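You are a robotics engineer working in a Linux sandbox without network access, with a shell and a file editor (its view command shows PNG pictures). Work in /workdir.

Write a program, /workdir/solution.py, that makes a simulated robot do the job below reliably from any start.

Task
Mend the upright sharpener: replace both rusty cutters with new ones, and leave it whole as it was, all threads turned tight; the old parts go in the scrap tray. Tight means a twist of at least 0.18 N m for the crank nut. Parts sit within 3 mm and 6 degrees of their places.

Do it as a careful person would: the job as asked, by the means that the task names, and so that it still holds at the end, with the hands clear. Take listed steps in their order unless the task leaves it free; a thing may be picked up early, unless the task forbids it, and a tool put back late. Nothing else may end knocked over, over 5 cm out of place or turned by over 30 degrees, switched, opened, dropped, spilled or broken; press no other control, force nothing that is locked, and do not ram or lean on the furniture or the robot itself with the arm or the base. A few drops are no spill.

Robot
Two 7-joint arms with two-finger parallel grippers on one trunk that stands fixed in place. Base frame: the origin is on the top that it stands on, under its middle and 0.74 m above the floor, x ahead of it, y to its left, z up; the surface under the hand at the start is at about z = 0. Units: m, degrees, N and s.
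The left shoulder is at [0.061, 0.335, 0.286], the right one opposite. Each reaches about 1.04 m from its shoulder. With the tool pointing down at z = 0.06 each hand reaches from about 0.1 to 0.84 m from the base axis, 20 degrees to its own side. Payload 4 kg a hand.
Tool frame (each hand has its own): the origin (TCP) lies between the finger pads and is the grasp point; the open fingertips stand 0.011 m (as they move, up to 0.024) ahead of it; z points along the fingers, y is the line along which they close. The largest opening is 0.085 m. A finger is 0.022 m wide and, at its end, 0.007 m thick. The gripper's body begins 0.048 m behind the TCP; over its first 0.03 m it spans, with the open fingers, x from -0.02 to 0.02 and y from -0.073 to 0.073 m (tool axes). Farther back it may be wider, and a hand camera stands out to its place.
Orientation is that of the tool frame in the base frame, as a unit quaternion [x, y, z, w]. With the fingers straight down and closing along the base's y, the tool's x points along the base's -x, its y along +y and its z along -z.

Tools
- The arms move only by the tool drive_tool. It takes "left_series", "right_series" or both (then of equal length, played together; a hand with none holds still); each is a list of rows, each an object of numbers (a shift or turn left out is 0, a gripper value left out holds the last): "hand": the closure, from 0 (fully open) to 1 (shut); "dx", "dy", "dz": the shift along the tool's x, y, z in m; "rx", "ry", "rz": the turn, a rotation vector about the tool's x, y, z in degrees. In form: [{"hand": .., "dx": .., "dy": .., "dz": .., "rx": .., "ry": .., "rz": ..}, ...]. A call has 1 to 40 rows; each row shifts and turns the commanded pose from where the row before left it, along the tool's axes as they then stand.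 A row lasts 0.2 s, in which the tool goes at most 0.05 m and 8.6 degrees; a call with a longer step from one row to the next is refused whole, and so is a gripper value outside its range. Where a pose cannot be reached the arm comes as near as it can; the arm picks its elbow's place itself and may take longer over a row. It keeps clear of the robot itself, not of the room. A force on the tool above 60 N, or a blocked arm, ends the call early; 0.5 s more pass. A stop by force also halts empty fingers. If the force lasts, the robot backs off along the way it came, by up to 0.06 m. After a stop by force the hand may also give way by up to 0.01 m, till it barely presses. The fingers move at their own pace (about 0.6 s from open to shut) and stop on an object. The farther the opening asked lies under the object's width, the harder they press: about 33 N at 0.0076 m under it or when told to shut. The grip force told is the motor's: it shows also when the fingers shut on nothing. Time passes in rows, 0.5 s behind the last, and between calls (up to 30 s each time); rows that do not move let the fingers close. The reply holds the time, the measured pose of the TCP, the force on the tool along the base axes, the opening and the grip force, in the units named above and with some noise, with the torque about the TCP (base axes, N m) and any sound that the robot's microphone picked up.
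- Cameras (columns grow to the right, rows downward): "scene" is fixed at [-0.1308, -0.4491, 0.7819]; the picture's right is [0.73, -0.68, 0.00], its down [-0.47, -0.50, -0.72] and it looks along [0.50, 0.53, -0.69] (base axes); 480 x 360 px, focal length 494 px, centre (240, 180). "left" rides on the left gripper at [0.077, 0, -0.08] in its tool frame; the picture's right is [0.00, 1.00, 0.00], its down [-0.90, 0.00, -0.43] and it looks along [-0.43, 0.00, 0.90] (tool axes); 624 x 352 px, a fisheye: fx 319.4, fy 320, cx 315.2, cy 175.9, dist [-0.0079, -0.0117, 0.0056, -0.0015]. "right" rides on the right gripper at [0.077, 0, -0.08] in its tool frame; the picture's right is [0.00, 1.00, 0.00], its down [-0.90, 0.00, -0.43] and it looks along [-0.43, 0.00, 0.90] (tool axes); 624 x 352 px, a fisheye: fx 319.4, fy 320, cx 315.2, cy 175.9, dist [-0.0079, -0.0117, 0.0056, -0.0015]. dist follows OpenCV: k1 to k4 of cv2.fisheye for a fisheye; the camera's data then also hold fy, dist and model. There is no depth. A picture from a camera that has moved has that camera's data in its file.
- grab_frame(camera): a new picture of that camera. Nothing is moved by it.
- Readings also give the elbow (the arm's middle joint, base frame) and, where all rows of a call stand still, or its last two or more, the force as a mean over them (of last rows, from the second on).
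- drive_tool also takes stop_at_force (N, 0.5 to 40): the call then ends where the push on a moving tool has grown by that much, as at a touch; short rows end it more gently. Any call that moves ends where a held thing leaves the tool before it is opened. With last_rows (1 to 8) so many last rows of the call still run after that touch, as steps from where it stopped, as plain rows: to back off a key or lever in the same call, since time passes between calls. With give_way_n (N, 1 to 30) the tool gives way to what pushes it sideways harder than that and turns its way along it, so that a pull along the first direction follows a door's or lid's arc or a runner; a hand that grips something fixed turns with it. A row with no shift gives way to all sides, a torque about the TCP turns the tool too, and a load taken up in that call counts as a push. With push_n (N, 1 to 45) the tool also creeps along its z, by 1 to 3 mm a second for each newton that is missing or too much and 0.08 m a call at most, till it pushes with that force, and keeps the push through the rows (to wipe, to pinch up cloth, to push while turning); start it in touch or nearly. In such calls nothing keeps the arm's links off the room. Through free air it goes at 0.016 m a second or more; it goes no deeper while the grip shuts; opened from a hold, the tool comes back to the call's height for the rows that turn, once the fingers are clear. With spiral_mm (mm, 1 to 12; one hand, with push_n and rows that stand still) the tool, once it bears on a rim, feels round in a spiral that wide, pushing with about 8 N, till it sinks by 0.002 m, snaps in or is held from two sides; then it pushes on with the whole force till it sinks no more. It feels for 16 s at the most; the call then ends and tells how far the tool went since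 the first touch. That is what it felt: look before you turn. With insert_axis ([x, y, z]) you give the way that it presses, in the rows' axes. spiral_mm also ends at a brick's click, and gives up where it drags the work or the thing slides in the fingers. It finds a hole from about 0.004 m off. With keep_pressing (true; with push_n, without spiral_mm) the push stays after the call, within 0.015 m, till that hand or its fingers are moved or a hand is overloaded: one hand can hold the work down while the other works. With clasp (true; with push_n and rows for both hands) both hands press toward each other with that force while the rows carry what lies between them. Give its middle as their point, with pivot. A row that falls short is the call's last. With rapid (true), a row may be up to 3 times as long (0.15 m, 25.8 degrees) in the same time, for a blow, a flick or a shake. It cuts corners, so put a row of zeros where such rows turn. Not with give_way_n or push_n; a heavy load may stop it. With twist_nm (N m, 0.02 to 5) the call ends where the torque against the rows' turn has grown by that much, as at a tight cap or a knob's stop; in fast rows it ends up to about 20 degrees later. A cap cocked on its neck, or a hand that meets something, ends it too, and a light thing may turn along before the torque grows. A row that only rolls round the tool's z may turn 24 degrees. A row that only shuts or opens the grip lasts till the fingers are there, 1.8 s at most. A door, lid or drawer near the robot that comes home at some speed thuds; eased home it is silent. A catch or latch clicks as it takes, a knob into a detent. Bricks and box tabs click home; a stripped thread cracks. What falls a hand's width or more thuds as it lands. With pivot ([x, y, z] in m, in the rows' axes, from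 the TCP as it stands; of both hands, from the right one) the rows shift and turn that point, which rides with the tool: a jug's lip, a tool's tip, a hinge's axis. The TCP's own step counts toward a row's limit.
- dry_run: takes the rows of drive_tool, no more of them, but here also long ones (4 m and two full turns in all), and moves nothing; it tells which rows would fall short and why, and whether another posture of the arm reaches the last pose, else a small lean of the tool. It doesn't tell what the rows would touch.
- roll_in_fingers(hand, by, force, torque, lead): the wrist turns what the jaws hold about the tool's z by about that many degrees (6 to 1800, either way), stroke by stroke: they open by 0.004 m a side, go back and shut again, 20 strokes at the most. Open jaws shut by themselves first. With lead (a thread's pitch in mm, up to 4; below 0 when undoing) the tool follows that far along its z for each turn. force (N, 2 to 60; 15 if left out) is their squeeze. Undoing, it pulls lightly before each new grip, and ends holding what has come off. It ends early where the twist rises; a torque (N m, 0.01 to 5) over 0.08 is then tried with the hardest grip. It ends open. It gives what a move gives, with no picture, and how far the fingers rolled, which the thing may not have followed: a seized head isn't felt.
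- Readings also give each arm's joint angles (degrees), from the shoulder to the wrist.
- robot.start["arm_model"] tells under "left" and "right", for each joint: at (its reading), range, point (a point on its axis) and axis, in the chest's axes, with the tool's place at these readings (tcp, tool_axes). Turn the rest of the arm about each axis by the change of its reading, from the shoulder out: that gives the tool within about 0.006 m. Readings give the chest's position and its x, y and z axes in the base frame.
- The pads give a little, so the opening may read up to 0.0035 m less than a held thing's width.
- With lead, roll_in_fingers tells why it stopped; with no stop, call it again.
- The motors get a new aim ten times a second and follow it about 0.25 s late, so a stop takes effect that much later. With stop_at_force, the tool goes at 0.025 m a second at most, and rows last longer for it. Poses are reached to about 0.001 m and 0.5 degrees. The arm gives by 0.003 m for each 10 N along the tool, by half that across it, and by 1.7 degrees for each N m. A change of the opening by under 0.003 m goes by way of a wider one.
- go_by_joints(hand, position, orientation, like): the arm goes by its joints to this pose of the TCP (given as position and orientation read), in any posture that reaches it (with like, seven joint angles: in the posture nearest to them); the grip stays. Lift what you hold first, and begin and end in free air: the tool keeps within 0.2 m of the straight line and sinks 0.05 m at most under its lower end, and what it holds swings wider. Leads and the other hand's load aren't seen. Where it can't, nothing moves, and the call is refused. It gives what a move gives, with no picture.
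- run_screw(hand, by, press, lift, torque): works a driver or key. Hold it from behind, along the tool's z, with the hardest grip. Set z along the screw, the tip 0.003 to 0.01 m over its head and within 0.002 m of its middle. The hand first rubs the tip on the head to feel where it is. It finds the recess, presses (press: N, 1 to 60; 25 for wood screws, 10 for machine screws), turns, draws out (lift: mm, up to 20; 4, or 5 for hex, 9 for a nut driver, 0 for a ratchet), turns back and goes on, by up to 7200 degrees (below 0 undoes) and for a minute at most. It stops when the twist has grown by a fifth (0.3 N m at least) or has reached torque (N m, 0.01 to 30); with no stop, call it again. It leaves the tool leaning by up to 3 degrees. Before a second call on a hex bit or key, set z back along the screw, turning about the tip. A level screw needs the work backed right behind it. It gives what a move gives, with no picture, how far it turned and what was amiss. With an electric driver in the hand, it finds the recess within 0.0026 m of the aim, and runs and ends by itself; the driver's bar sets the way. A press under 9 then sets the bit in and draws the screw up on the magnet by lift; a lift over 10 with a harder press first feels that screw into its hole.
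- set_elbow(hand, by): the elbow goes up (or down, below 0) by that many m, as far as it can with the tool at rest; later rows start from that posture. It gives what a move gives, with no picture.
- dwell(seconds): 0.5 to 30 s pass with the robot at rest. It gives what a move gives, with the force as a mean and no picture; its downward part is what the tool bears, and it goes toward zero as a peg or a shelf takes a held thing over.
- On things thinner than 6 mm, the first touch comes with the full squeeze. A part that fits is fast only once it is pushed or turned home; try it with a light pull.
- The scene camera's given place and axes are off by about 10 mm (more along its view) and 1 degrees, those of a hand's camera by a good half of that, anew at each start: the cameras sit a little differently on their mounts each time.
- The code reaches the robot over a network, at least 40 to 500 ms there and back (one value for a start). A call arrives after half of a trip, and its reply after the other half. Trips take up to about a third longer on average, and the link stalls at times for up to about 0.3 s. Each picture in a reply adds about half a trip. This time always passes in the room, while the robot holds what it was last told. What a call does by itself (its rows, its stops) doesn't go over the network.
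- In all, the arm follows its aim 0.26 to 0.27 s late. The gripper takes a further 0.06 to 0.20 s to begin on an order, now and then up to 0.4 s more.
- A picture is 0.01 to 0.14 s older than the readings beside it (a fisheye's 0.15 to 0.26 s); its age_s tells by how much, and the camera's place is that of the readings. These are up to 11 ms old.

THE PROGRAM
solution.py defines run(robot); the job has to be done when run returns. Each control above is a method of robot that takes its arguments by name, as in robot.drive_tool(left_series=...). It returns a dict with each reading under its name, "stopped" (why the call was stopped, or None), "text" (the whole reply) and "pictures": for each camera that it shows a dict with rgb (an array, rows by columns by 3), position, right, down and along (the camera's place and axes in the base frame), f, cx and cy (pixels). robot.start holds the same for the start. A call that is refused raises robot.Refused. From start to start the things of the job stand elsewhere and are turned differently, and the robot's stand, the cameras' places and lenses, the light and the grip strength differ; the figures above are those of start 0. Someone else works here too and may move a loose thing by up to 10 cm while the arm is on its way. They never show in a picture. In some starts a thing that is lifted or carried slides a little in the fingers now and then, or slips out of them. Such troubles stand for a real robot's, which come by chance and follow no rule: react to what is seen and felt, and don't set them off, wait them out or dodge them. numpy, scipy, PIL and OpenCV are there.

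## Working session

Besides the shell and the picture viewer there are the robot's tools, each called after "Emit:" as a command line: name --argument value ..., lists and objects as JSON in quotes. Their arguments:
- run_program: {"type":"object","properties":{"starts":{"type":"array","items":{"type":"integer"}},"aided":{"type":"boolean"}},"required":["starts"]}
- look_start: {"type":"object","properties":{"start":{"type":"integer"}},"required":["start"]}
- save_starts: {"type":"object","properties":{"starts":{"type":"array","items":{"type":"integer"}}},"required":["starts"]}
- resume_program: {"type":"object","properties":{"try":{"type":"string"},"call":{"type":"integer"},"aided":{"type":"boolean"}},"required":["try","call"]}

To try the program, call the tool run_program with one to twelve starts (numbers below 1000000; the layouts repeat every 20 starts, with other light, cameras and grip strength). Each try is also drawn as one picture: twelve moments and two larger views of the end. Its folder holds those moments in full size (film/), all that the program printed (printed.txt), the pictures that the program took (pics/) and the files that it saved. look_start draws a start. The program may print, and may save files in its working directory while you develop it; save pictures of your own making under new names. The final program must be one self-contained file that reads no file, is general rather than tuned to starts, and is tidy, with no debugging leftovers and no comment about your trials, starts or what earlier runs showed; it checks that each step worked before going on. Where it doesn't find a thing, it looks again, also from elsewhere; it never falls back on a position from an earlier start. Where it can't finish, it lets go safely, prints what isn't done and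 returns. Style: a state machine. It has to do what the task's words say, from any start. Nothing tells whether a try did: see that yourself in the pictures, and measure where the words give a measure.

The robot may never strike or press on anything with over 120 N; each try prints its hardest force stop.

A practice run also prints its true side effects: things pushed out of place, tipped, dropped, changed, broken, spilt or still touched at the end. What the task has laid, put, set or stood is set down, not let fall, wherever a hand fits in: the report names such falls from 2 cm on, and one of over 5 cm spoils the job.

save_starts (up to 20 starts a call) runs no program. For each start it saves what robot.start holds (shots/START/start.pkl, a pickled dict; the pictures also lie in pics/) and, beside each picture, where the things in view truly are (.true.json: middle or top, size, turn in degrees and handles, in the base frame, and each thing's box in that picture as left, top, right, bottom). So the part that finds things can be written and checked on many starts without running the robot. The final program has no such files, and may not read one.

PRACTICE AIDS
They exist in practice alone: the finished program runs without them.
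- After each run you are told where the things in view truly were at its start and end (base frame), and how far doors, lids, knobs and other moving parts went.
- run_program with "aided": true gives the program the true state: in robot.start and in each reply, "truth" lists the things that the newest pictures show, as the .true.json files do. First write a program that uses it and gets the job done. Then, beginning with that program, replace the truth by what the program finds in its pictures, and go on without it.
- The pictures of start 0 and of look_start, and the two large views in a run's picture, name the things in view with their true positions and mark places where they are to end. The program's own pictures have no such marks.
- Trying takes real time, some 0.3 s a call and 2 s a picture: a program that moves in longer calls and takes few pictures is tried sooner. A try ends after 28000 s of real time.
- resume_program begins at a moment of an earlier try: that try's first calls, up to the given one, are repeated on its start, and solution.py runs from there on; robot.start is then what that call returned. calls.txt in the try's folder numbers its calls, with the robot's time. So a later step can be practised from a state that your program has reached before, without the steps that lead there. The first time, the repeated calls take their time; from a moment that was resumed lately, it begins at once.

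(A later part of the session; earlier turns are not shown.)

View /tmp/m.png

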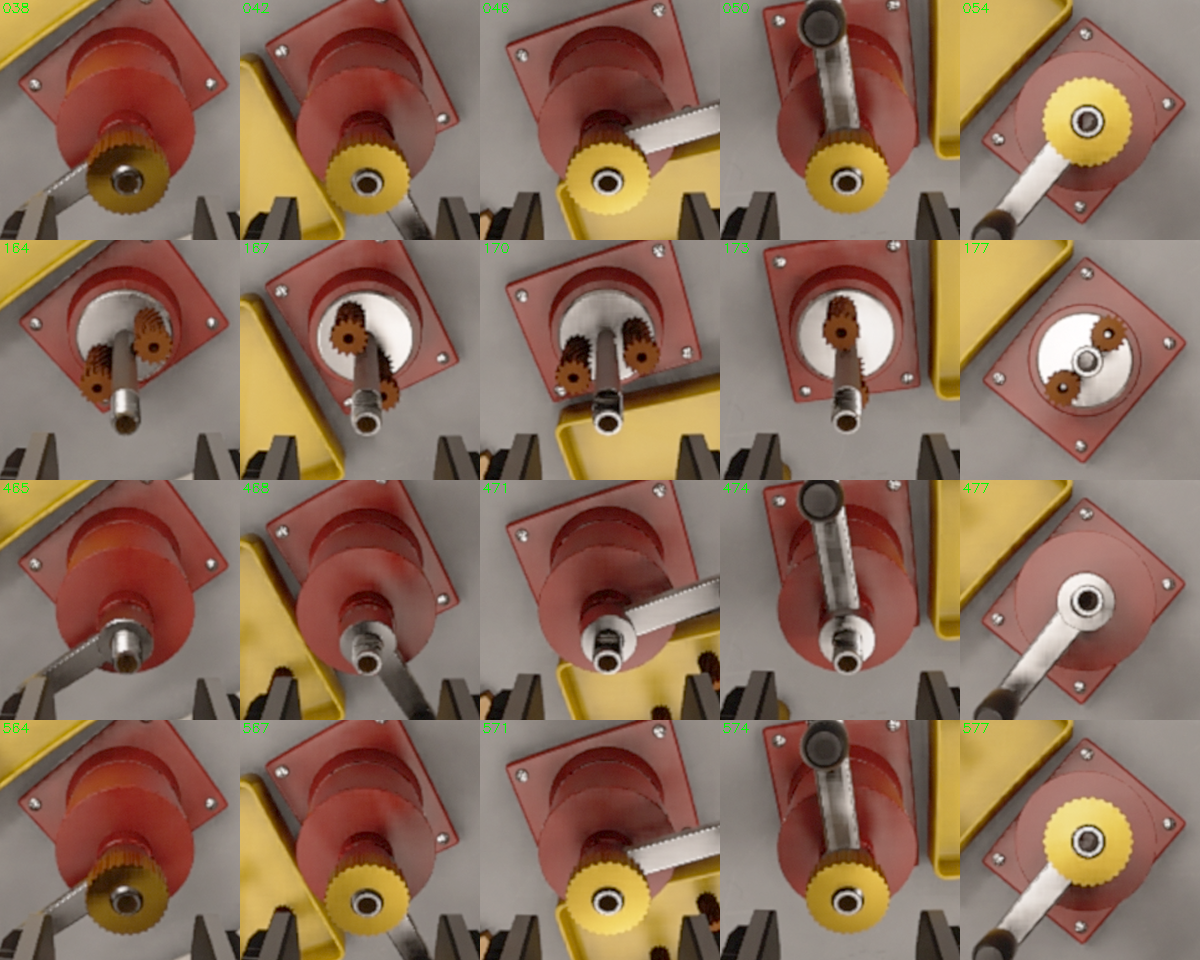

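Emit:
run_program --starts '[220,221,223,224,225,226,227,229,242,248]'

```text
start 220: the program ran to its end; ended at 1059 s after 459 calls; force stops 0; side effects: none; picture: runs/034_start220/film.png
truly, at the start (base frame, m): new cutter middle [0.25, 0.054, 0.021], turned -86.0 degrees; new cutter middle [0.227, -0.038, 0.021], turned 19.0 degrees; bell housing middle [0.33, -0.02, 0.068], turned -90.0 degrees; crank middle [0.33, -0.047, 0.118], turned -90.0 degrees; crank nut middle [0.33, -0.02, 0.123], turned -90.0 degrees; scrap tray top [0.304, -0.144, 0.004], turned -10.0 degrees; leaflet middle [0.591, 0.002, 0.133], turned -92.0 degrees; scrap tray middle [0.304, -0.144, 0.015], turned -10.0 degrees; eraser plug middle [0.389, 0.323, 0.019], turned -90.0 degrees; eraser plug middle [0.347, 0.323, 0.019], turned -90.0 degrees; cutter board middle [0.27, 0.15, 0.012], turned -90.0 degrees; eraser plug middle [0.305, 0.323, 0.019], turned -90.0 degrees; ferrule middle [0.389, 0.367, 0.017], turned -90.0 degrees; ferrule middle [0.347, 0.367, 0.017], turned -90.0 degrees; eraser plug middle [0.263, 0.323, 0.019], turned -90.0 degrees; tip board middle [0.305, 0.345, 0.006], turned -90.0 degrees
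truly, at the end (base frame, m): new cutter middle [0.33, -0.002, 0.061], turned -146.0 degrees; new cutter middle [0.33, -0.038, 0.061], turned -42.0 degrees; bell housing middle [0.33, -0.02, 0.068], turned -177.0 degrees; crank middle [0.33, -0.047, 0.117], turned -92.0 degrees; crank nut middle [0.33, -0.02, 0.123], turned 63.0 degrees; rusty cutter middle [0.31, -0.144, 0.025], turned 180.0 degrees; rusty cutter middle [0.353, -0.129, 0.025], turned -75.0 degrees; scrap tray top [0.304, -0.144, 0.004], turned -10.0 degrees; scrap tray middle [0.304, -0.144, 0.015], turned -10.0 degrees; leaflet middle [0.589, 0.57, 0.133], turned -90.0 degrees; jumbo pencil middle [0.389, 0.79, 0.077], turned -40.0 degrees; jumbo pencil middle [0.347, 0.79, 0.077], turned -90.0 degrees; jumbo pencil middle [0.305, 0.79, 0.077], turned 10.0 degrees; jumbo pencil middle [0.263, 0.79, 0.077], turned -15.0 degrees; jumbo pencil middle [0.221, 0.79, 0.077], turned -65.0 degrees; ferrule middle [0.389, 0.367, 0.017], turned -90.0 degrees
Trouble while fitting the bell housing: the bell housing is not seen where it was
The sharpener is mended.

start 221: the program ran to its end; ended at 1089 s after 500 calls; force stops 0; side effects: none; picture: runs/034_start221/film.png
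truly, at the start (base frame, m): new cutter middle [0.352, -0.139, 0.021], turned 73.0 degrees; new cutter middle [0.345, 0.172, 0.009], turned 86.0 degrees; bell housing middle [0.33, -0.02, 0.068], turned -90.0 degrees; crank middle [0.33, -0.047, 0.118], turned -90.0 degrees; crank nut middle [0.33, -0.02, 0.123], turned -90.0 degrees; scrap tray top [0.27, -0.265, 0.004], turned -90.0 degrees; scrap tray middle [0.27, -0.265, 0.015], turned -90.0 degrees; leaflet middle [0.555, -0.055, 0.133], turned -95.0 degrees; cutter board middle [0.393, 0.173, 0.012], turned -80.0 degrees
truly, at the end (base frame, m): new cutter middle [0.33, -0.038, 0.061], turned 28.0 degrees; new cutter middle [0.33, -0.003, 0.061], turned 144.0 degrees; bell housing middle [0.33, -0.02, 0.068], turned -90.0 degrees; crank middle [0.33, -0.047, 0.117], turned -91.0 degrees; crank nut middle [0.33, -0.02, 0.123], turned 65.0 degrees; rusty cutter middle [0.296, -0.23, 0.025], turned -180.0 degrees; rusty cutter middle [0.293, -0.294, 0.025], turned -30.0 degrees; scrap tray top [0.27, -0.265, 0.004], turned -90.0 degrees; scrap tray middle [0.27, -0.265, 0.015], turned -90.0 degrees; leaflet middle [0.589, 0.57, 0.133], turned -90.0 degrees; jumbo pencil middle [0.389, 0.79, 0.077], turned -40.0 degrees; leaflet middle [0.555, -0.055, 0.133], turned -95.0 degrees; jumbo pencil middle [0.347, 0.79, 0.077], turned -90.0 degrees; jumbo pencil middle [0.305, 0.79, 0.077], turned 10.0 degrees; jumbo pencil middle [0.263, 0.79, 0.077], turned -15.0 degrees; jumbo pencil middle [0.221, 0.79, 0.077], turned -65.0 degrees
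Trouble while fitting the bell housing: the bell housing does not go down into its seat
The sharpener is mended.

start 223: the program ran to its end; ended at 1522 s after 639 calls; force stops 0; side effects: none; picture: runs/034_start223/film.png
truly, at the start (base frame, m): new cutter middle [0.306, 0.215, 0.021], turned -146.0 degrees; new cutter middle [0.236, 0.189, 0.021], turned -109.0 degrees; bell housing middle [0.33, -0.07, 0.068], turned -90.0 degrees; crank middle [0.33, -0.097, 0.118], turned -90.0 degrees; crank nut middle [0.33, -0.07, 0.123], turned -90.0 degrees; scrap tray top [0.27, -0.315, 0.004], turned -90.0 degrees; cutter board middle [0.27, 0.1, 0.012], turned -90.0 degrees; eraser plug middle [0.347, 0.273, 0.019], turned -90.0 degrees; eraser plug middle [0.389, 0.273, 0.019], turned -90.0 degrees; eraser plug middle [0.305, 0.273, 0.019], turned -90.0 degrees; eraser plug middle [0.263, 0.273, 0.019], turned -90.0 degrees; scrap tray middle [0.27, -0.315, 0.015], turned -90.0 degrees; leaflet middle [0.606, -0.006, 0.133], turned -90.0 degrees; ferrule middle [0.347, 0.317, 0.017], turned -90.0 degrees; ferrule middle [0.389, 0.317, 0.017], turned -90.0 degrees; eraser plug middle [0.221, 0.273, 0.019], turned -90.0 degrees
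truly, at the end (base frame, m): new cutter middle [0.33, -0.087, 0.061], turned 19.0 degrees; new cutter middle [0.33, -0.052, 0.061], turned 176.0 degrees; bell housing middle [0.33, -0.07, 0.068], turned -179.0 degrees; crank middle [0.33, -0.097, 0.118], turned -89.0 degrees; crank nut middle [0.33, -0.07, 0.123], turned 81.0 degrees; rusty cutter middle [0.263, -0.295, 0.025], turned 180.0 degrees; rusty cutter middle [0.295, -0.359, 0.025], turned -60.0 degrees; scrap tray top [0.27, -0.315, 0.004], turned -90.0 degrees; scrap tray middle [0.27, -0.315, 0.015], turned -90.0 degrees; jumbo pencil middle [0.389, 0.74, 0.077], turned -40.0 degrees; jumbo pencil middle [0.347, 0.74, 0.077], turned -90.0 degrees; leaflet middle [0.589, 0.52, 0.133], turned -90.0 degrees; jumbo pencil middle [0.305, 0.74, 0.077], turned 10.0 degrees; jumbo pencil middle [0.263, 0.74, 0.077], turned -15.0 degrees; jumbo pencil middle [0.221, 0.74, 0.077], turned -65.0 degrees; jumbo pencil block middle [0.305, 0.74, 0.016], turned -90.0 degrees
Trouble while taking off the crank: the crank slipped from the fingers
Trouble while fitting the bell housing: the bell housing is not seen where it was
Trouble while fitting the crank: the hand has no way to the crank
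Trouble while fitting the crank: the crank slipped from the fingers
The sharpener is mended.

start 224: the program ran to its end; ended at 884 s after 398 calls; force stops 0; side effects: none; picture: runs/034_start224/film.png
truly, at the start (base frame, m): new cutter middle [0.231, 0.256, 0.021], turned 174.0 degrees; new cutter middle [0.203, -0.006, 0.021], turned 166.0 degrees; bell housing middle [0.33, -0.02, 0.068], turned -90.0 degrees; crank middle [0.33, -0.047, 0.118], turned -90.0 degrees; crank nut middle [0.33, -0.02, 0.123], turned -90.0 degrees; scrap tray top [0.27, -0.265, 0.004], turned -90.0 degrees; leaflet middle [0.533, -0.112, 0.133], turned -74.0 degrees; eraser plug middle [0.389, 0.323, 0.019], turned -90.0 degrees; eraser plug middle [0.347, 0.323, 0.019], turned -90.0 degrees; cutter board middle [0.27, 0.15, 0.012], turned -90.0 degrees; eraser plug middle [0.305, 0.323, 0.019], turned -90.0 degrees; ferrule middle [0.389, 0.367, 0.017], turned -90.0 degrees; ferrule middle [0.347, 0.367, 0.017], turned -90.0 degrees; eraser plug middle [0.263, 0.323, 0.019], turned -90.0 degrees; tip board middle [0.305, 0.345, 0.006], turned -90.0 degrees; ferrule middle [0.305, 0.367, 0.017], turned -90.0 degrees
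truly, at the end (base frame, m): new cutter middle [0.33, -0.002, 0.061], turned -36.0 degrees; new cutter middle [0.33, -0.037, 0.061], turned 90.0 degrees; bell housing middle [0.33, -0.02, 0.068], turned -90.0 degrees; crank middle [0.329, -0.047, 0.117], turned -92.0 degrees; crank nut middle [0.33, -0.02, 0.123], turned 58.0 degrees; rusty cutter middle [0.247, -0.238, 0.025], turned 180.0 degrees; rusty cutter middle [0.294, -0.294, 0.025], turned -45.0 degrees; scrap tray top [0.27, -0.265, 0.004], turned -90.0 degrees; scrap tray middle [0.27, -0.265, 0.015], turned -90.0 degrees; leaflet middle [0.533, -0.112, 0.133], turned -74.0 degrees; leaflet middle [0.589, 0.57, 0.133], turned -90.0 degrees; jumbo pencil middle [0.389, 0.79, 0.077], turned -40.0 degrees; jumbo pencil middle [0.347, 0.79, 0.077], turned -90.0 degrees; jumbo pencil middle [0.305, 0.79, 0.077], turned 10.0 degrees; jumbo pencil middle [0.263, 0.79, 0.077], turned -15.0 degrees; jumbo pencil middle [0.221, 0.79, 0.077], turned -65.0 degrees
The sharpener is mended.

start 225: the program ran to its end; ended at 1019 s after 444 calls; force stops 0; side effects: none; picture: runs/034_start225/film.png
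truly, at the start (base frame, m): new cutter middle [0.178, 0.077, 0.021], turned 135.0 degrees; new cutter middle [0.323, 0.163, 0.021], turned -49.0 degrees; bell housing middle [0.28, 0.03, 0.068], turned -90.0 degrees; crank middle [0.28, 0.003, 0.118], turned -90.0 degrees; crank nut middle [0.28, 0.03, 0.123], turned -90.0 degrees; scrap tray top [0.22, -0.215, 0.004], turned -90.0 degrees; leaflet middle [0.544, 0.087, 0.133], turned -83.0 degrees; eraser plug middle [0.339, 0.373, 0.019], turned -90.0 degrees; eraser plug middle [0.297, 0.373, 0.019], turned -90.0 degrees; cutter board middle [0.22, 0.2, 0.012], turned -90.0 degrees; ferrule middle [0.339, 0.417, 0.017], turned -90.0 degrees; eraser plug middle [0.255, 0.373, 0.019], turned -90.0 degrees; ferrule middle [0.297, 0.417, 0.017], turned -90.0 degrees; eraser plug middle [0.213, 0.373, 0.019], turned -90.0 degrees; tip board middle [0.255, 0.395, 0.006], turned -90.0 degrees; ferrule middle [0.255, 0.417, 0.017], turned -90.0 degrees
truly, at the end (base frame, m): new cutter middle [0.28, 0.047, 0.061], turned 58.0 degrees; new cutter middle [0.28, 0.013, 0.061], turned -109.0 degrees; bell housing middle [0.28, 0.03, 0.068], turned -90.0 degrees; crank middle [0.279, 0.003, 0.117], turned -92.0 degrees; crank nut middle [0.28, 0.03, 0.123], turned 18.0 degrees; rusty cutter middle [0.245, -0.243, 0.025], turned -134.0 degrees; rusty cutter middle [0.229, -0.172, 0.025], turned 0.0 degrees; scrap tray top [0.22, -0.215, 0.004], turned -90.0 degrees; scrap tray middle [0.22, -0.215, 0.015], turned -90.0 degrees; leaflet middle [0.539, 0.62, 0.133], turned -90.0 degrees; ferrule middle [0.339, 0.417, 0.017], turned -90.0 degrees; jumbo pencil middle [0.339, 0.84, 0.077], turned -40.0 degrees; ferrule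 middle [0.297, 0.417, 0.017], turned -90.0 degrees; jumbo pencil middle [0.297, 0.84, 0.077], turned -90.0 degrees; eraser plug middle [0.339, 0.373, 0.019], turned -90.0 degrees; ferrule middle [0.255, 0.417, 0.017], turned -90.0 degrees
Trouble while taking off the crank nut: the crank nut slipped from the fingers
The sharpener is mended.

start 226: the program ran to its end; ended at 876 s after 393 calls; force stops 0; side effects: none; picture: runs/034_start226/film.png
truly, at the start (base frame, m): new cutter middle [0.251, 0.194, 0.021], turned 47.0 degrees; new cutter middle [0.175, 0.082, 0.021], turned 33.0 degrees; bell housing middle [0.28, -0.02, 0.068], turned -90.0 degrees; crank middle [0.28, -0.047, 0.118], turned -90.0 degrees; crank nut middle [0.28, -0.02, 0.123], turned -90.0 degrees; scrap tray top [0.22, -0.265, 0.004], turned -90.0 degrees; leaflet middle [0.556, -0.082, 0.133], turned -89.0 degrees; eraser plug middle [0.339, 0.323, 0.019], turned -90.0 degrees; eraser plug middle [0.297, 0.323, 0.019], turned -90.0 degrees; cutter board middle [0.217, 0.174, 0.012], turned -59.0 degrees; ferrule middle [0.339, 0.367, 0.017], turned -90.0 degrees; eraser plug middle [0.255, 0.323, 0.019], turned -90.0 degrees; ferrule middle [0.297, 0.367, 0.017], turned -90.0 degrees; tip board middle [0.255, 0.345, 0.006], turned -90.0 degrees; eraser plug middle [0.213, 0.323, 0.019], turned -90.0 degrees; scrap tray middle [0.22, -0.265, 0.015], turned -90.0 degrees
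truly, at the end (base frame, m): new cutter middle [0.28, -0.002, 0.061], turned -28.0 degrees; new cutter middle [0.28, -0.037, 0.061], turned -43.0 degrees; bell housing middle [0.28, -0.02, 0.068], turned -90.0 degrees; crank middle [0.279, -0.047, 0.117], turned -92.0 degrees; crank nut middle [0.28, -0.02, 0.123], turned 62.0 degrees; rusty cutter middle [0.245, -0.294, 0.025], turned -165.0 degrees; rusty cutter middle [0.242, -0.222, 0.025], turned 0.0 degrees; scrap tray top [0.22, -0.265, 0.004], turned -90.0 degrees; scrap tray middle [0.22, -0.265, 0.015], turned -90.0 degrees; leaflet middle [0.539, 0.57, 0.133], turned -90.0 degrees; leaflet middle [0.556, -0.082, 0.133], turned -89.0 degrees; jumbo pencil middle [0.339, 0.79, 0.077], turned -40.0 degrees; jumbo pencil middle [0.297, 0.79, 0.077], turned -90.0 degrees; jumbo pencil middle [0.255, 0.79, 0.077], turned 10.0 degrees; ferrule middle [0.339, 0.367, 0.017], turned -90.0 degrees; ferrule middle [0.297, 0.367, 0.017], turned -90.0 degrees
The sharpener is mended.

start 227: the program ran to its end; ended at 955 s after 395 calls; force stops 0; side effects: none; picture: runs/034_start227/film.png
truly, at the start (base frame, m): new cutter middle [0.162, 0.013, 0.021], turned 47.0 degrees; new cutter middle [0.184, -0.101, 0.021], turned 41.0 degrees; bell housing middle [0.28, -0.07, 0.068], turned -90.0 degrees; crank middle [0.28, -0.097, 0.118], turned -90.0 degrees; crank nut middle [0.28, -0.07, 0.123], turned -90.0 degrees; scrap tray top [0.22, -0.315, 0.004], turned -90.0 degrees; leaflet middle [0.504, -0.106, 0.133], turned -83.0 degrees; scrap tray middle [0.22, -0.315, 0.015], turned -90.0 degrees; eraser plug middle [0.339, 0.273, 0.019], turned -90.0 degrees
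truly, at the end (base frame, m): new cutter middle [0.28, -0.053, 0.061], turned 4.0 degrees; new cutter middle [0.28, -0.087, 0.061], turned -51.0 degrees; bell housing middle [0.28, -0.07, 0.068], turned -90.0 degrees; crank middle [0.281, -0.097, 0.117], turned -88.0 degrees; crank nut middle [0.28, -0.07, 0.123], turned 67.0 degrees; rusty cutter middle [0.246, -0.357, 0.025], turned 165.0 degrees; rusty cutter middle [0.245, -0.272, 0.025], turned 15.0 degrees; scrap tray top [0.22, -0.315, 0.004], turned -90.0 degrees; scrap tray middle [0.22, -0.315, 0.015], turned -90.0 degrees; leaflet middle [0.504, -0.106, 0.133], turned -83.0 degrees; leaflet middle [0.539, 0.52, 0.133], turned -90.0 degrees; jumbo pencil middle [0.339, 0.74, 0.077], turned -40.0 degrees; jumbo pencil block middle [0.255, 0.74, 0.016], turned -90.0 degrees; ferrule middle [0.339, 0.317, 0.017], turned -90.0 degrees; ferrule middle [0.297, 0.317, 0.017], turned -90.0 degrees; ferrule middle [0.255, 0.317, 0.017], turned -90.0 degrees
The sharpener is mended.

start 229: the program ran to its end; ended at 2829 s after 1202 calls; force stops 0; side effects: none; picture: runs/034_start229/film.png
truly, at the start (base frame, m): new cutter middle [0.18, -0.097, 0.021], turned 76.0 degrees; new cutter middle [0.173, 0.006, 0.009], turned 3.0 degrees; bell housing middle [0.28, -0.07, 0.068], turned -90.0 degrees; crank middle [0.28, -0.097, 0.118], turned -90.0 degrees; crank nut middle [0.28, -0.07, 0.123], turned -90.0 degrees; scrap tray top [0.22, -0.315, 0.004], turned -90.0 degrees; leaflet middle [0.475, -0.164, 0.133], turned -84.0 degrees; scrap tray middle [0.22, -0.315, 0.015], turned -90.0 degrees
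truly, at the end (base frame, m): new cutter middle [0.28, -0.088, 0.061], turned -19.0 degrees; new cutter middle [0.28, -0.053, 0.061], turned 28.0 degrees; bell housing middle [0.28, -0.07, 0.068], turned -90.0 degrees; crank middle [0.547, -0.533, 0.039], turned -45.0 degrees; crank nut middle [0.348, 0.167, 0.008], turned 30.0 degrees; rusty cutter middle [0.246, -0.358, 0.025], turned -180.0 degrees; rusty cutter middle [0.244, -0.272, 0.025], turned 15.0 degrees; scrap tray top [0.22, -0.315, 0.004], turned -90.0 degrees; leaflet middle [0.539, 0.52, 0.133], turned -90.0 degrees; leaflet middle [0.505, -0.156, 0.133], turned -93.0 degrees; jumbo pencil middle [0.339, 0.74, 0.077], turned -40.0 degrees; jumbo pencil block middle [0.255, 0.74, 0.016], turned -90.0 degrees; scrap tray middle [0.22, -0.315, 0.015], turned -90.0 degrees; ferrule middle [0.339, 0.317, 0.017], turned -90.0 degrees; ferrule middle [0.297, 0.317, 0.017], turned -90.0 degrees; ferrule middle [0.255, 0.317, 0.017], turned -90.0 degrees
Trouble while fitting the crank: the crank slipped from the fingers
Trouble while fitting the crank: no crank was found
Trouble while fitting the crank: no crank was found
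Trouble while fitting the crank: no crank was found
Trouble while fitting the crank: the crank is not seen where it was
Trouble while fitting the crank: the crank is not seen where it was
Trouble while fitting the crank: no crank was found
Trouble while fitting the crank: the crank is not seen where it was
Trouble while fitting the crank: no crank was found
Trouble while fitting the crank: no crank was found
Trouble while fitting the crank: no crank was found
Not done: fitting the crank; fitting and tightening the crank nut; the last check

start 242: the program ran to its end; ended at 1007 s after 436 calls; force stops 0; side effects: none; picture: runs/034_start242/film.png
truly, at the start (base frame, m): new cutter middle [0.183, 0.246, 0.021], turned 118.0 degrees; new cutter middle [0.354, -0.048, 0.009], turned 4.0 degrees; bell housing middle [0.33, 0.03, 0.068], turned -90.0 degrees; crank middle [0.33, 0.003, 0.118], turned -90.0 degrees; crank nut middle [0.33, 0.03, 0.123], turned -90.0 degrees; scrap tray top [0.27, -0.215, 0.004], turned -90.0 degrees; leaflet middle [0.578, 0.084, 0.133], turned -79.0 degrees; cutter board middle [0.27, 0.2, 0.012], turned -90.0 degrees; eraser plug middle [0.389, 0.373, 0.019], turned -90.0 degrees; eraser plug middle [0.347, 0.373, 0.019], turned -90.0 degrees; eraser plug middle [0.305, 0.373, 0.019], turned -90.0 degrees; ferrule middle [0.389, 0.417, 0.017], turned -90.0 degrees; eraser plug middle [0.263, 0.373, 0.019], turned -90.0 degrees; ferrule middle [0.347, 0.417, 0.017], turned -90.0 degrees; tip board middle [0.305, 0.395, 0.006], turned -90.0 degrees; ferrule middle [0.305, 0.417, 0.017], turned -90.0 degrees
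truly, at the end (base frame, m): new cutter middle [0.33, 0.013, 0.061], turned 123.0 degrees; new cutter middle [0.33, 0.047, 0.061], turned -2.0 degrees; bell housing middle [0.33, 0.03, 0.068], turned -87.0 degrees; crank middle [0.33, 0.003, 0.117], turned -91.0 degrees; crank nut middle [0.33, 0.03, 0.123], turned 62.0 degrees; rusty cutter middle [0.294, -0.258, 0.025], turned 180.0 degrees; rusty cutter middle [0.295, -0.172, 0.025], turned -45.0 degrees; scrap tray top [0.27, -0.215, 0.004], turned -90.0 degrees; scrap tray middle [0.27, -0.215, 0.015], turned -90.0 degrees; leaflet middle [0.589, 0.62, 0.133], turned -90.0 degrees; ferrule middle [0.389, 0.417, 0.017], turned -90.0 degrees; ferrule middle [0.347, 0.417, 0.017], turned -90.0 degrees; jumbo pencil middle [0.389, 0.84, 0.077], turned -40.0 degrees; jumbo pencil middle [0.347, 0.84, 0.077], turned -90.0 degrees; ferrule middle [0.305, 0.417, 0.017], turned -90.0 degrees; jumbo pencil middle [0.305, 0.84, 0.077], turned 10.0 degrees
The sharpener is mended.

start 248: the program ran to its end; ended at 1374 s after 643 calls; force stops 0; side effects: none; picture: runs/034_start248/film.png
truly, at the start (base frame, m): new cutter middle [0.318, 0.096, 0.021], turned -136.0 degrees; new cutter middle [0.34, -0.273, 0.021], turned 105.0 degrees; bell housing middle [0.33, -0.17, 0.068], turned -90.0 degrees; crank middle [0.33, -0.197, 0.118], turned -90.0 degrees; crank nut middle [0.33, -0.17, 0.123], turned -90.0 degrees; scrap tray top [0.27, -0.415, 0.004], turned -90.0 degrees; leaflet middle [0.512, -0.299, 0.133], turned -92.0 degrees; cutter board middle [0.27, 0.0, 0.012], turned -90.0 degrees; scrap tray middle [0.27, -0.415, 0.015], turned -90.0 degrees; eraser plug middle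 [0.389, 0.173, 0.019], turned -90.0 degrees; eraser plug middle [0.347, 0.173, 0.019], turned -90.0 degrees; eraser plug middle [0.305, 0.173, 0.019], turned -90.0 degrees; ferrule middle [0.389, 0.217, 0.017], turned -90.0 degrees; eraser plug middle [0.263, 0.173, 0.019], turned -90.0 degrees; yellow plug middle [0.13, -0.774, 0.007], turned -90.0 degrees; ferrule middle [0.347, 0.217, 0.017], turned -90.0 degrees
truly, at the end (base frame, m): new cutter middle [0.33, -0.187, 0.061], turned -1.0 degrees; new cutter middle [0.33, -0.153, 0.061], turned 2.0 degrees; bell housing middle [0.33, -0.17, 0.068], turned -90.0 degrees; crank middle [0.33, -0.197, 0.117], turned -91.0 degrees; crank nut middle [0.33, -0.17, 0.123], turned 94.0 degrees; rusty cutter middle [0.267, -0.421, 0.013], turned -69.0 degrees; rusty cutter middle [0.293, -0.463, 0.025], turned -91.0 degrees; scrap tray top [0.268, -0.419, 0.004], turned -89.0 degrees; leaflet middle [0.512, -0.299, 0.133], turned -92.0 degrees; scrap tray middle [0.268, -0.419, 0.015], turned -89.0 degrees; jumbo pencil middle [0.389, 0.64, 0.077], turned -40.0 degrees; jumbo pencil block middle [0.305, 0.64, 0.016], turned -90.0 degrees; leaflet middle [0.589, 0.42, 0.133], turned -90.0 degrees; cutter board middle [0.27, 0.0, 0.012], turned -90.0 degrees
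Trouble while putting the rusty cutters in the scrap tray: the rusty cutter slipped from the fingers
Trouble while putting the rusty cutters in the scrap tray: the rusty cutter slipped from the fingers
The sharpener is mended.
```

View /workdir/runs/034_start229/film.png

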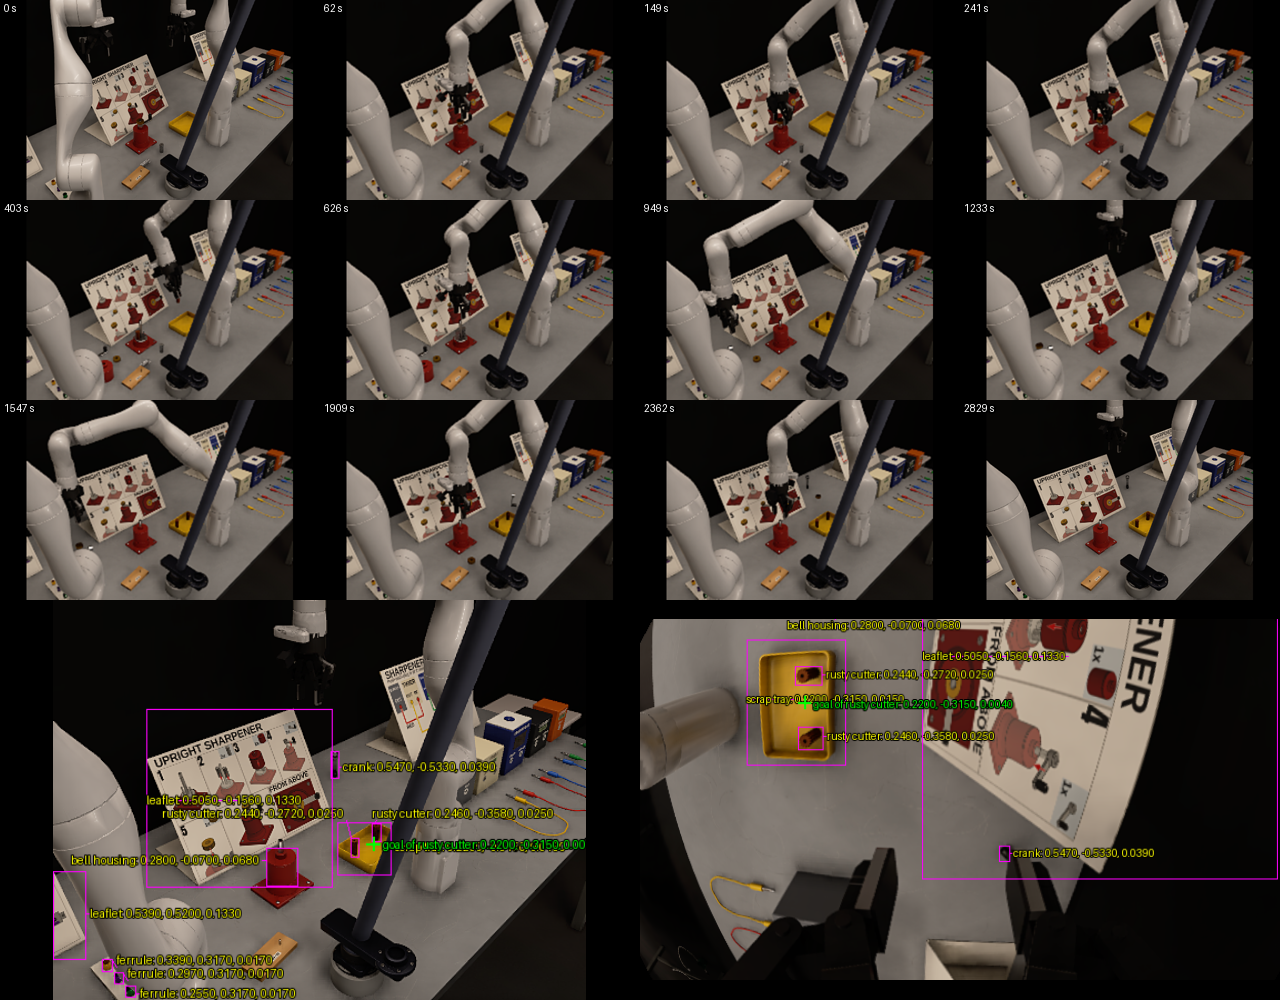

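```bash
cd /workdir/dev; sed -n 140,423p p4_bench.py; cat p2_picture.py
```

```text
    def moved(self, middle, yaw):
        return Thing(self.kind, middle, turn("z", yaw - self.yaw) @ self.axes)

    def settled(self):
        """As it comes to rest on a level floor under its lowest point."""
        level = replace(self, axes=turn("z", self.yaw) @ self.rest.axes)
        return replace(level, middle=self.middle + (level.depth - self.depth) * UP)

    def place(self, points):
        return self.middle + points @ self.axes.T

    def solids(self):
        return [self.place(prism.vertices) for prism in self.kind.solids]

    def gap_to(self, other):
        return np.linalg.norm(np.vstack(self.solids())[:, None] - np.vstack(other.solids()), axis=2).min()

    def covers(self, points):
        """Whether any of the points lies in it or under it."""
        return any(prism.hides((points - self.middle) @ self.axes, self.axes[2] * 100).any() for prism in self.kind.solids)

    def fill(self, pictures):
        """How much of its black core, or else its top, shows in the right material; steel sides mirror other colours."""
        if self.kind.black_core:
            spots, materials, enough = self.place(self.kind.black_core.vertices), (BLACK,), 0.6
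        else:
            tops = [solid[np.argsort(solid[:, 2])[len(solid) // 2:]] for solid in self.solids()]
            spots, materials, enough = np.vstack([0.7 * top + 0.3 * top.mean(axis=0) for top in tops]), self.kind.materials, 1
        seen = np.array([picture.material_at(spots) for picture in pictures])
        return min(np.isin(seen, materials).sum() / max(np.sum(seen != HIDDEN), len(spots) / 2) / enough, 1.0)

    def fitted(self, pictures, reach, swing=0.0, **freedom):
        """The same thing where the pictures show it best; the limits are those of `match`."""
        by_surface = self.kind is NEW_CUTTER and not self.upright
        agreement = partial(steel_agreement, pictures) if by_surface else partial(edge_agreement, self.kind.shape, pictures)
        score, middle, axes = match(agreement, self.middle, self.axes, reach, self.kind.softness,
                                    swing if self.rest.period else 0.0, **freedom)
        thing = Thing(self.kind, middle, axes)
        thing.score = score if by_surface else score * thing.fill(pictures)
        return thing


def best_views(pictures, point):
    """The five nearest pictures that show the point."""
    showing = [picture for picture in pictures if picture.material_at(point) != HIDDEN]
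    return sorted(showing, key=lambda picture: np.linalg.norm(picture.position - point))[:5]


def slant(cutter, pictures, end):
    """How far the lines on one end (+1 or -1) of a lying cutter slant: flutes do, gear teeth don't."""
    along, across = np.meshgrid(end * 0.016 + np.arange(-12, 13) * 0.0004, np.arange(-18, 19) * 0.0004)
    axis = cutter.axes[:, 2]
    offsets = np.dstack([along, across, np.sqrt(0.008 ** 2 - across ** 2)]) @ np.array([axis, np.cross(UP, axis), UP])
    values = []
    for picture in pictures:
        slope = gradient(picture.interpolate(picture.shade.mean(axis=2), picture.project(cutter.middle + offsets)), 1.2)[:, 6:-6]
        values.append((slope ** 2).imag.sum() / ((np.abs(slope) ** 2).sum() + 1e-9))
    return float(np.median(values))


# ---------------------------------------------------------------- a plan of the bench

CELL, TALLEST = 0.003, 0.27
PLAN_CORNER = np.array([-0.06, -0.72])
PLAN = lift(np.add.outer(np.arange(270), 1j * np.arange(420)) * CELL + complex(*PLAN_CORNER), 0)
WORK_AREA = (np.abs(PLAN[..., 0] - 0.35) < 0.23) & (np.abs(PLAN[..., 1] + 0.085) < 0.465)
WIDER_AREA = (np.abs(PLAN[..., 0] - 0.35) < 0.38) & (np.abs(PLAN[..., 1] + 0.07) < 0.55)


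def cells(points):
    return np.rint((points[..., :2] - PLAN_CORNER) / CELL).clip(0, np.array(PLAN.shape[:2]) - 1).astype(np.int32)


def widened(mask, by):
    return cv2.dilate(mask.astype(np.uint8), disc(round(by / CELL))) > 0


def footprint(solid):
    mask = np.zeros(PLAN.shape[:2], np.uint8)
    return cv2.fillConvexPoly(mask, cv2.convexHull(cells(solid)[:, ::-1].copy()), 1) > 0


def heights_of(things):
    """The plan with the height of each thing over its footprint."""
    heights = np.zeros(PLAN.shape[:2], np.float32)
    for thing in things:
        layer = np.max([footprint(solid) * solid[:, 2].max() for solid in thing.solids()], axis=0)
        if thing.kind.hollow:
            layer[footprint(thing.place(thing.kind.hollow.vertices))] = TRAY_FLOOR
        np.maximum(heights, layer, out=heights)
    return heights


def likely_cells(pictures, materials, height):
    """For each cell, how well the views agree that one of the materials is there at that height."""
    seen = np.array([picture.material_at(PLAN + height * UP) for picture in pictures])
    votes = np.isin(seen, materials).sum(axis=0) - 2.0 * (seen == TABLE).sum(axis=0)
    return np.clip(votes / np.maximum((seen != HIDDEN).sum(axis=0), 3), 0, 1).astype(np.float32)


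def stencil(thing):
    """A filter that answers to the thing's footprint with something else around it."""
    mask = heights_of([replace(thing, middle=PLAN[45, 45] + UP)])[:91, :91] > 0
    inner, near, far = (widened(mask, by).astype(np.float32) for by in (0, 0.006, 0.015))
    return inner / inner.sum() - 0.8 * (far - near) / (far - near).sum()


def guesses(model, likely, weight, count):
    """Things like the model where the likely cells have their footprint, the likeliest first."""
    poses = [model.moved(model.middle, yaw) for yaw in range(0, model.rest.period or 1, 15)]
    answers = np.array([cv2.filter2D(likely, -1, stencil(pose)) * weight for pose in poses])
    for _ in range(count):
        pose, i, k = np.unravel_index(answers.argmax(), answers.shape)
        if answers[pose, i, k] < 0.15:
            return
        answers[:, np.linalg.norm(PLAN - PLAN[i, k], axis=2) < 2 * model.kind.radius] = 0
        yield replace(poses[pose], middle=PLAN[i, k] + model.middle)


def covered_cells(pictures, things):
    """Where something other than these things keeps the table from being seen."""
    seen = np.array([picture.material_at(PLAN) for picture in pictures])
    bare = (seen == TABLE).sum(axis=0) >= np.maximum(0.25 * (seen != HIDDEN).sum(axis=0), 1)
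    known = widened(heights_of(things) > 0, 0.012)
    return cv2.morphologyEx((~bare & ~known).astype(np.uint8), cv2.MORPH_OPEN, disc(2))


def too_wide_for(kind, pictures, things):
    """The cells under unknown things that are much wider than this kind."""
    return cv2.morphologyEx(covered_cells(pictures, things), cv2.MORPH_OPEN, disc(round(kind.radius / CELL) + 6))


def clutter(pictures, things):
    """Guessed heights of all that is not one of these things: the wider, the higher. A wall may stand behind the table."""
    covered = covered_cells(pictures, things)
    inside = CELL * cv2.distanceTransform(cv2.morphologyEx(covered, cv2.MORPH_CLOSE, disc(6)), cv2.DIST_L2, 5)
    heights = covered * np.minimum(0.03 + 2 * inside, TALLEST)
    heights[np.nonzero(covered == 0)[0].max(initial=0):] = 1.0
    return heights


def best_apart(things, count):
    chosen = []
    for thing in sorted(things, key=lambda thing: -thing.score):
        if all(flat_distance(thing.middle, other.middle) > 1.9 * thing.kind.radius for other in chosen):
            chosen.append(thing)
    return chosen[:count]


def search(kind, count, pictures, others, area, foreign):
    """The `count` best fits of this kind in the area: beside or on the other things, and off the foreign cells."""
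    def add(things, where):
        found.extend(thing for thing in things if where[tuple(cells(thing.centre))] and thing.middle[2] > thing.depth - 0.004)

    def add_resting(floor, where, views, tries):
        for rest in kind.rests:
            depth = Thing(kind, np.zeros(3), rest.axes).depth
            model = Thing(kind, (floor + depth) * UP, rest.axes)
            likely = likely_cells(views, kind.materials, floor + depth * (1.7 if model.upright else 1))
            likely *= where if floor == TRAY_FLOOR else ~widened(foreign, 0.003)
            look_alike = range(0, rest.period or 1, 90) if kind is BELL else [0]
            add((guess.moved(guess.middle, guess.yaw + by).fitted(best_views(pictures, guess.middle), 0.004 + kind.radius / 5, 10)
                 for guess in guesses(model, likely, where, tries) for by in look_alike), where)

    def unsure():
        return kind.seat and sum(thing.score > CERTAIN for thing in best_apart(found, count)) < count

    area = area & (heights_of(others) < 0.03)
    apart = area & ~widened(heights_of([thing for thing in others if thing.kind.materials[0] in kind.materials]) > 0, 0.006)
    floors = heights_of([thing for thing in others if not thing.kind.seat])
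    tall = [solid for thing in others for solid in thing.solids() if solid[:, 2].max() > 0.03]
    pictures, found = [picture.masked(tall) for picture in pictures], []
    add_resting(0.0, apart, pictures, 2 + 3 * count)
    for floor in (TRAY_FLOOR, BOARD.height) if unsure() else ():
        add_resting(floor, area & (np.abs(floors - floor) < 0.002), [picture.patterned() for picture in pictures], 1 + count)
    if unsure():
        add([propped_up(thing, pictures) for thing in sorted(found, key=lambda thing: -thing.score)[:12]], apart)
    return best_apart(found, count)


def propped_up(thing, pictures):
    """The thing fitted at any height and tilt, as when it leans on another; that freedom costs some score."""
    views, chance = best_views(pictures, thing.middle), np.random.default_rng(0)
    thing = replace(thing, middle=thing.middle + 0.006 * UP)
    for spread in 0.75 ** np.arange(10):
        turns = Rotation.from_rotvec(spread * chance.normal(size=(1500, 3)) * (0.4, 0.4, 0.2)).as_matrix()
        shifts = spread * chance.normal(size=(1500, 3)) * (0.005, 0.005, 0.008)
        shifts += (turns - np.eye(3)) @ (thing.middle - thing.centre)
        best = edge_agreement(thing.kind.shape, views, thing.middle, thing.axes, shifts, 0.0006 + 0.002 * spread, turns).argmax()
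        thing = replace(thing, middle=thing.middle + shifts[best], axes=turns[best] @ thing.axes)
    thing = thing.fitted(views, 0.001)
    return replace(thing, score=0.85 * thing.score)


def sharpener_guesses(pictures):
    """Red plates with something red high over their middle."""
    tall = blur(likely_cells(pictures, STAND.materials, BELL.seat), 4)
    plate = likely_cells(pictures, STAND.materials, SCREWS[0, 2])
    return guesses(Thing(STAND, np.zeros(3), np.eye(3)), plate, WORK_AREA * tall, 3)


class Room:
    """For each height, how far each cell is from the nearest thing that reaches up to it."""
    STOREY = 0.002

    def __init__(self, heights):
        self.gaps = CELL * np.array([cv2.distanceTransform((heights <= z).astype(np.uint8), cv2.DIST_L2, 3).clip(0, 99)
                                     for z in np.arange(0, 0.3, self.STOREY) + 0.0001])

    def clearance(self, points):
        """The least gap of each set of points."""
        index = np.concatenate([(points[..., 2:] / self.STOREY).astype(np.int32), cells(points)], axis=-1)
        return self.gaps[tuple(np.moveaxis(index.clip(0, np.array(self.gaps.shape) - 1), -1, 0))].min(axis=-1)


# ---------------------------------------------------------------- the camera's mount, from the sharpener

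NUT_TOP = [cylinder(15.7, 116, 131, weight=0.5), cylinder(6, 131, 131, weight=2)]
LANDMARKS = np.vstack([SCREWS, NUT_HOME * UP, SCREWS.mean(axis=0)])
SPINDLE_MARK, PLATE_MARK = 4, 5
HEAD = [cylinder(36, 0, 94), cylinder(19, 94, 134), box(62, 24, 100, 136, at=40), box(62, 24, 100, 136, at=-40)]


def screw_pixel(picture, point):
    """The middle of the bright screw head near this point of the red plate, or None."""
    pixel = picture.project(point)
    radius = abs(picture.project(point + 0.0036 * picture.axes[:, 0]) - pixel)
    ticks = np.linspace(-1.8, 1.8, 19)
    patch = ticks[:, None] + 1j * ticks
    ring = (np.abs(patch) > 1.35) & (np.abs(patch) < 1.7)
    for _ in range(6):
        redness = picture.interpolate(picture.redness, pixel + radius * patch)
        around = np.median(redness[ring])
        contrast = around - redness[np.abs(patch) < 1.2].min()
        if contrast < 0.08:
            return None
        weight = np.clip(((around - redness) / contrast - 0.25) / 0.35, 0, 1) * (np.abs(patch) < 1.5)
        pixel += radius * (weight * patch).sum() / weight.sum()
    return pixel if weight[ring].mean() < 0.08 and picture.sample(picture.visible, pixel) else None


def sightings(picture, stand, rough):
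    """The landmarks that the picture shows, as (number, pixel)."""
    shapes = [(NUT_TOP, SPINDLE_MARK)] + [(STAND.shape[:1], PLATE_MARK)] * rough
    for shape, mark in shapes:
        score, origin, _ = match(partial(edge_agreement, shape, [picture]), stand.middle, stand.axes,
                                 *((0.022, 0.0012) if rough else (0.003, 0.0006)))
        if score > 0.22:
            yield mark, picture.project(origin + LANDMARKS[mark])
    eye = stand.axes.T @ (picture.position - stand.middle)
    for mark, screw in enumerate([] if rough else SCREWS):
        pixel = None if any(part.hides(screw[None], eye)[0] for part in HEAD) else screw_pixel(picture, stand.place(screw))
        if pixel is not None:
            yield mark, pixel


def calibrate(pictures, mount, guess):
    """Fit the mount and the sharpener's pose to its landmarks. Returns the sharpener, or None."""
    def stand_at(values):
        return Thing(STAND, at_height(values[6:], 0), turn("z", math.degrees(values[8])))

    def misses(values):
        mount[:] = values[:6]
        points = stand_at(values).place(LANDMARKS)
        errors = np.array([picture.project(points[mark]) - pixel for picture, mark, pixel in seen])
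        return np.r_[errors.real, errors.imag, (values - first) * 5]

    near = [picture for picture in pictures if flat_distance(picture.position, guess.middle) < 0.22]
    values = first = np.r_[np.zeros(6), guess.middle[:2], math.radians(guess.yaw)]
    mount[:] = 0
    for rough in (True, False, False):
        seen = [(picture, *mark) for picture in near for mark in sightings(picture, stand_at(values), rough)]
        if len(seen) < 6:
            break
        values = least_squares(misses, values, loss="soft_l1" if rough else "cauchy", f_scale=0.5, x_scale=0.001).x
        if rough:
            mount[:] = values[:6]
            values[8] = math.radians(stand_at(values).fitted(near, 0.002, 10).yaw)
        errors = np.hypot(*misses(values)[:-9].reshape(2, -1))
    else:
        if np.sum(errors < 1.0) >= 14:
            return stand_at(values)
    mount[:] = 0
    return None
# ---------------------------------------------------------------- pictures

HIDDEN, TABLE, GREY, BLACK, RED, BROWN, YELLOW, OTHER = range(8)
CAMERA_IN_TOOL, TCP_IN_CAMERA = np.array([0.077, 0.0, -0.08]), np.array([0.0, 0.035, 0.105])


def disc(radius):
    return cv2.getStructuringElement(cv2.MORPH_ELLIPSE, (2 * radius + 1, 2 * radius + 1))


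def blur(image, sigma):
    return cv2.GaussianBlur(image, (0, 0), sigma)


def gradient(image, sigma):
    """The image gradient as complex numbers."""
    smooth = blur(image, sigma)
    return (cv2.Sobel(smooth, cv2.CV_32F, 1, 0) + 1j * cv2.Sobel(smooth, cv2.CV_32F, 0, 1)) / 8


def blobs(mask):
    """Each connected region of the mask, as a mask, the largest first."""
    _, index, stats, _ = cv2.connectedComponentsWithStats(mask.astype(np.uint8), connectivity=4)
    for i in np.argsort(-stats[1:, cv2.CC_STAT_AREA]) + 1:
        yield index == i


class Picture:
    """A fisheye picture of the hand camera, with each pixel's material and its edges.

    `mount` is shared by all pictures and corrects the camera's stated pose: a shift, then a
    rotation vector, both in the camera's axes.
    """

    def __init__(self, shot, opening, mount):
        self.shot, self.mount = shot, mount
        self.stated_axes = Rotation.from_matrix(np.array([shot["right"], shot["down"], shot["along"]]).T).as_matrix()
        self.rgb = np.asarray(shot["rgb"], np.float32)
        self.shade = np.log(self.rgb + 12)
        self.visible = self.clear_of_fingers(opening)
        self.smooth = self.smooth_surfaces()
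        self.material = self.sort_materials()
        self.edge_maps = {}

    @property
    def position(self):
        return self.shot["position"] + self.stated_axes @ self.mount[:3]

    @property
    def axes(self):
        return self.stated_axes @ Rotation.from_rotvec(self.mount[3:]).as_matrix()

    def project(self, points):
        """Pixels of base-frame points, as column + 1j * row."""
        x, y, z = np.moveaxis((points - self.position) @ self.axes, -1, 0)
        radius = np.hypot(x, y) + 1e-9
        angle = np.arctan2(radius, z)
        scale = angle * np.polyval([*self.shot["dist"][::-1], 1.0], np.minimum(angle, 1.3) ** 2) / radius
        return self.shot["cx"] + self.shot["f"] * x * scale + 1j * (self.shot["cy"] + self.shot["fy"] * y * scale)

    def sample(self, image, pixels):
        """The nearest values of an image; zero outside it."""
        column, row = np.rint(pixels.real).astype(int), np.rint(pixels.imag).astype(int)
        height, width = image.shape
        inside = (column >= 0) & (column < width) & (row >= 0) & (row < height)
        return image[np.clip(row, 0, height - 1), np.clip(column, 0, width - 1)] * inside

    def interpolate(self, image, pixels):
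        return cv2.remap(image, pixels.real.astype(np.float32), pixels.imag.astype(np.float32), cv2.INTER_LINEAR)

    def edges_at(self, pixels, sigma):
        """Edge strength up to about 1, whatever the contrast; its phase is twice the edge's normal."""
        sigma = max(0.8, round(sigma * 2) / 2)
        if sigma not in self.edge_maps:
            slope = gradient(self.shade, sigma) * sigma
            around = blur((np.abs(slope) ** 2).mean(axis=2), 2.5 * sigma)
            field = (slope ** 2).mean(axis=2) / (2.5 * around + 0.02 ** 2)
            self.edge_maps[sigma] = np.dstack([field.real, field.imag]).astype(np.float32)
        return self.interpolate(self.edge_maps[sigma], pixels) @ np.array([1, 1j], np.complex64)

    @cached_property
    def steel(self):
        """Near 1 on grey surfaces with a fine pattern, such as a new cutter's teeth."""
        grey = self.shade.mean(axis=2)
        pattern = np.minimum(np.abs(blur(grey, 0.6) - blur(grey, 1.3)) / 0.03, 1)
        coloured = cv2.dilate(((self.material > BLACK) | ~self.visible).astype(np.uint8), disc(2))
        return blur(pattern * (1 - coloured), 1.2)

    @cached_property
    def redness(self):
        red, green, _ = cv2.split(blur(self.rgb, 0.7))
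        return (red - green) / (red + green + 30)

    def material_at(self, points):
        return self.sample(self.material, self.project(points))

    def masked(self, solids):
        """The same picture, with all that these convex solids cover counted as hidden."""
        covered = np.zeros(self.visible.shape, np.uint8)
        for pixels in map(self.project, solids):
            cv2.fillConvexPoly(covered, cv2.convexHull(np.int32(np.c_[pixels.real, pixels.imag])), 1)
        picture = copy.copy(self)
        picture.visible = self.visible & (covered == 0)
        picture.material = self.material * picture.visible
        return picture

    def patterned(self):
        """The same picture, with all plain surfaces counted as table: a part stands out even on its own colour."""
        picture = copy.copy(self)
        plain = cv2.morphologyEx((self.smooth & self.visible).astype(np.uint8), cv2.MORPH_OPEN, disc(3))
        picture.material = np.where(plain, TABLE, self.material)
        return picture

    def clear_of_fingers(self, opening):
        row, column = np.indices(self.rgb.shape[:2])
        side = np.abs(column - self.project(self.shot["position"] + self.stated_axes @ TCP_IN_CAMERA).real)
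        pad = opening * 1250
        fingers = (row > 203 + pad * 0.12) & (side > pad - 20 - 0.1 * (row - 203)) & (side < pad + 45 + 0.4 * (row - 203))
        links = (row > 262 + 0.4 * np.maximum(side - pad - 105, 0)) & (side > pad - 20)
        return ~(fingers | links | (row > 330) | (np.hypot(column - self.shot["cx"], row - self.shot["cy"]) > 330))

    def smooth_surfaces(self):
        grey = self.shade.mean(axis=2)
        slope = gradient(grey, 0.9)
        rough = blur(np.abs(slope - gradient(grey, 2.0)), 1.0)
        return self.visible & (rough < 0.008) & (np.abs(slope) < 0.03)

    def sort_materials(self):
        colour = blur(self.rgb, 0.8) + 4
        dull = (colour.min(axis=2) > 0.6 * colour.max(axis=2)) & (colour.max(axis=2) > 50)
        widest = next(blobs(cv2.erode((self.smooth & dull).astype(np.uint8), disc(3))), self.visible)
        colour /= np.median(colour[widest], axis=0)
        hue, saturation, value = cv2.split(cv2.cvtColor(colour, cv2.COLOR_RGB2HSV))
        material = np.full(hue.shape, OTHER, np.uint8)
        material[saturation < 0.24] = GREY
        material[(saturation >= 0.24) & ((hue < 13) | (hue > 340))] = RED
        material[(saturation >= 0.24) & (hue >= 13) & (hue < 36)] = BROWN
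        material[(saturation >= 0.24) & (hue >= 36) & (hue < 70)] = YELLOW
        material[(saturation < 0.4) & (value < 0.5)] = BLACK
        plain = self.smooth & (saturation < 0.14) & (value > 0.4) & (value < 1.5)
        for region in blobs(cv2.morphologyEx(plain.astype(np.uint8), cv2.MORPH_OPEN, disc(2))):
            if region.sum() < 500:
                break
            if np.median(value[region]) < 1.15:
                material[region] = TABLE
        return material * self.visible
```

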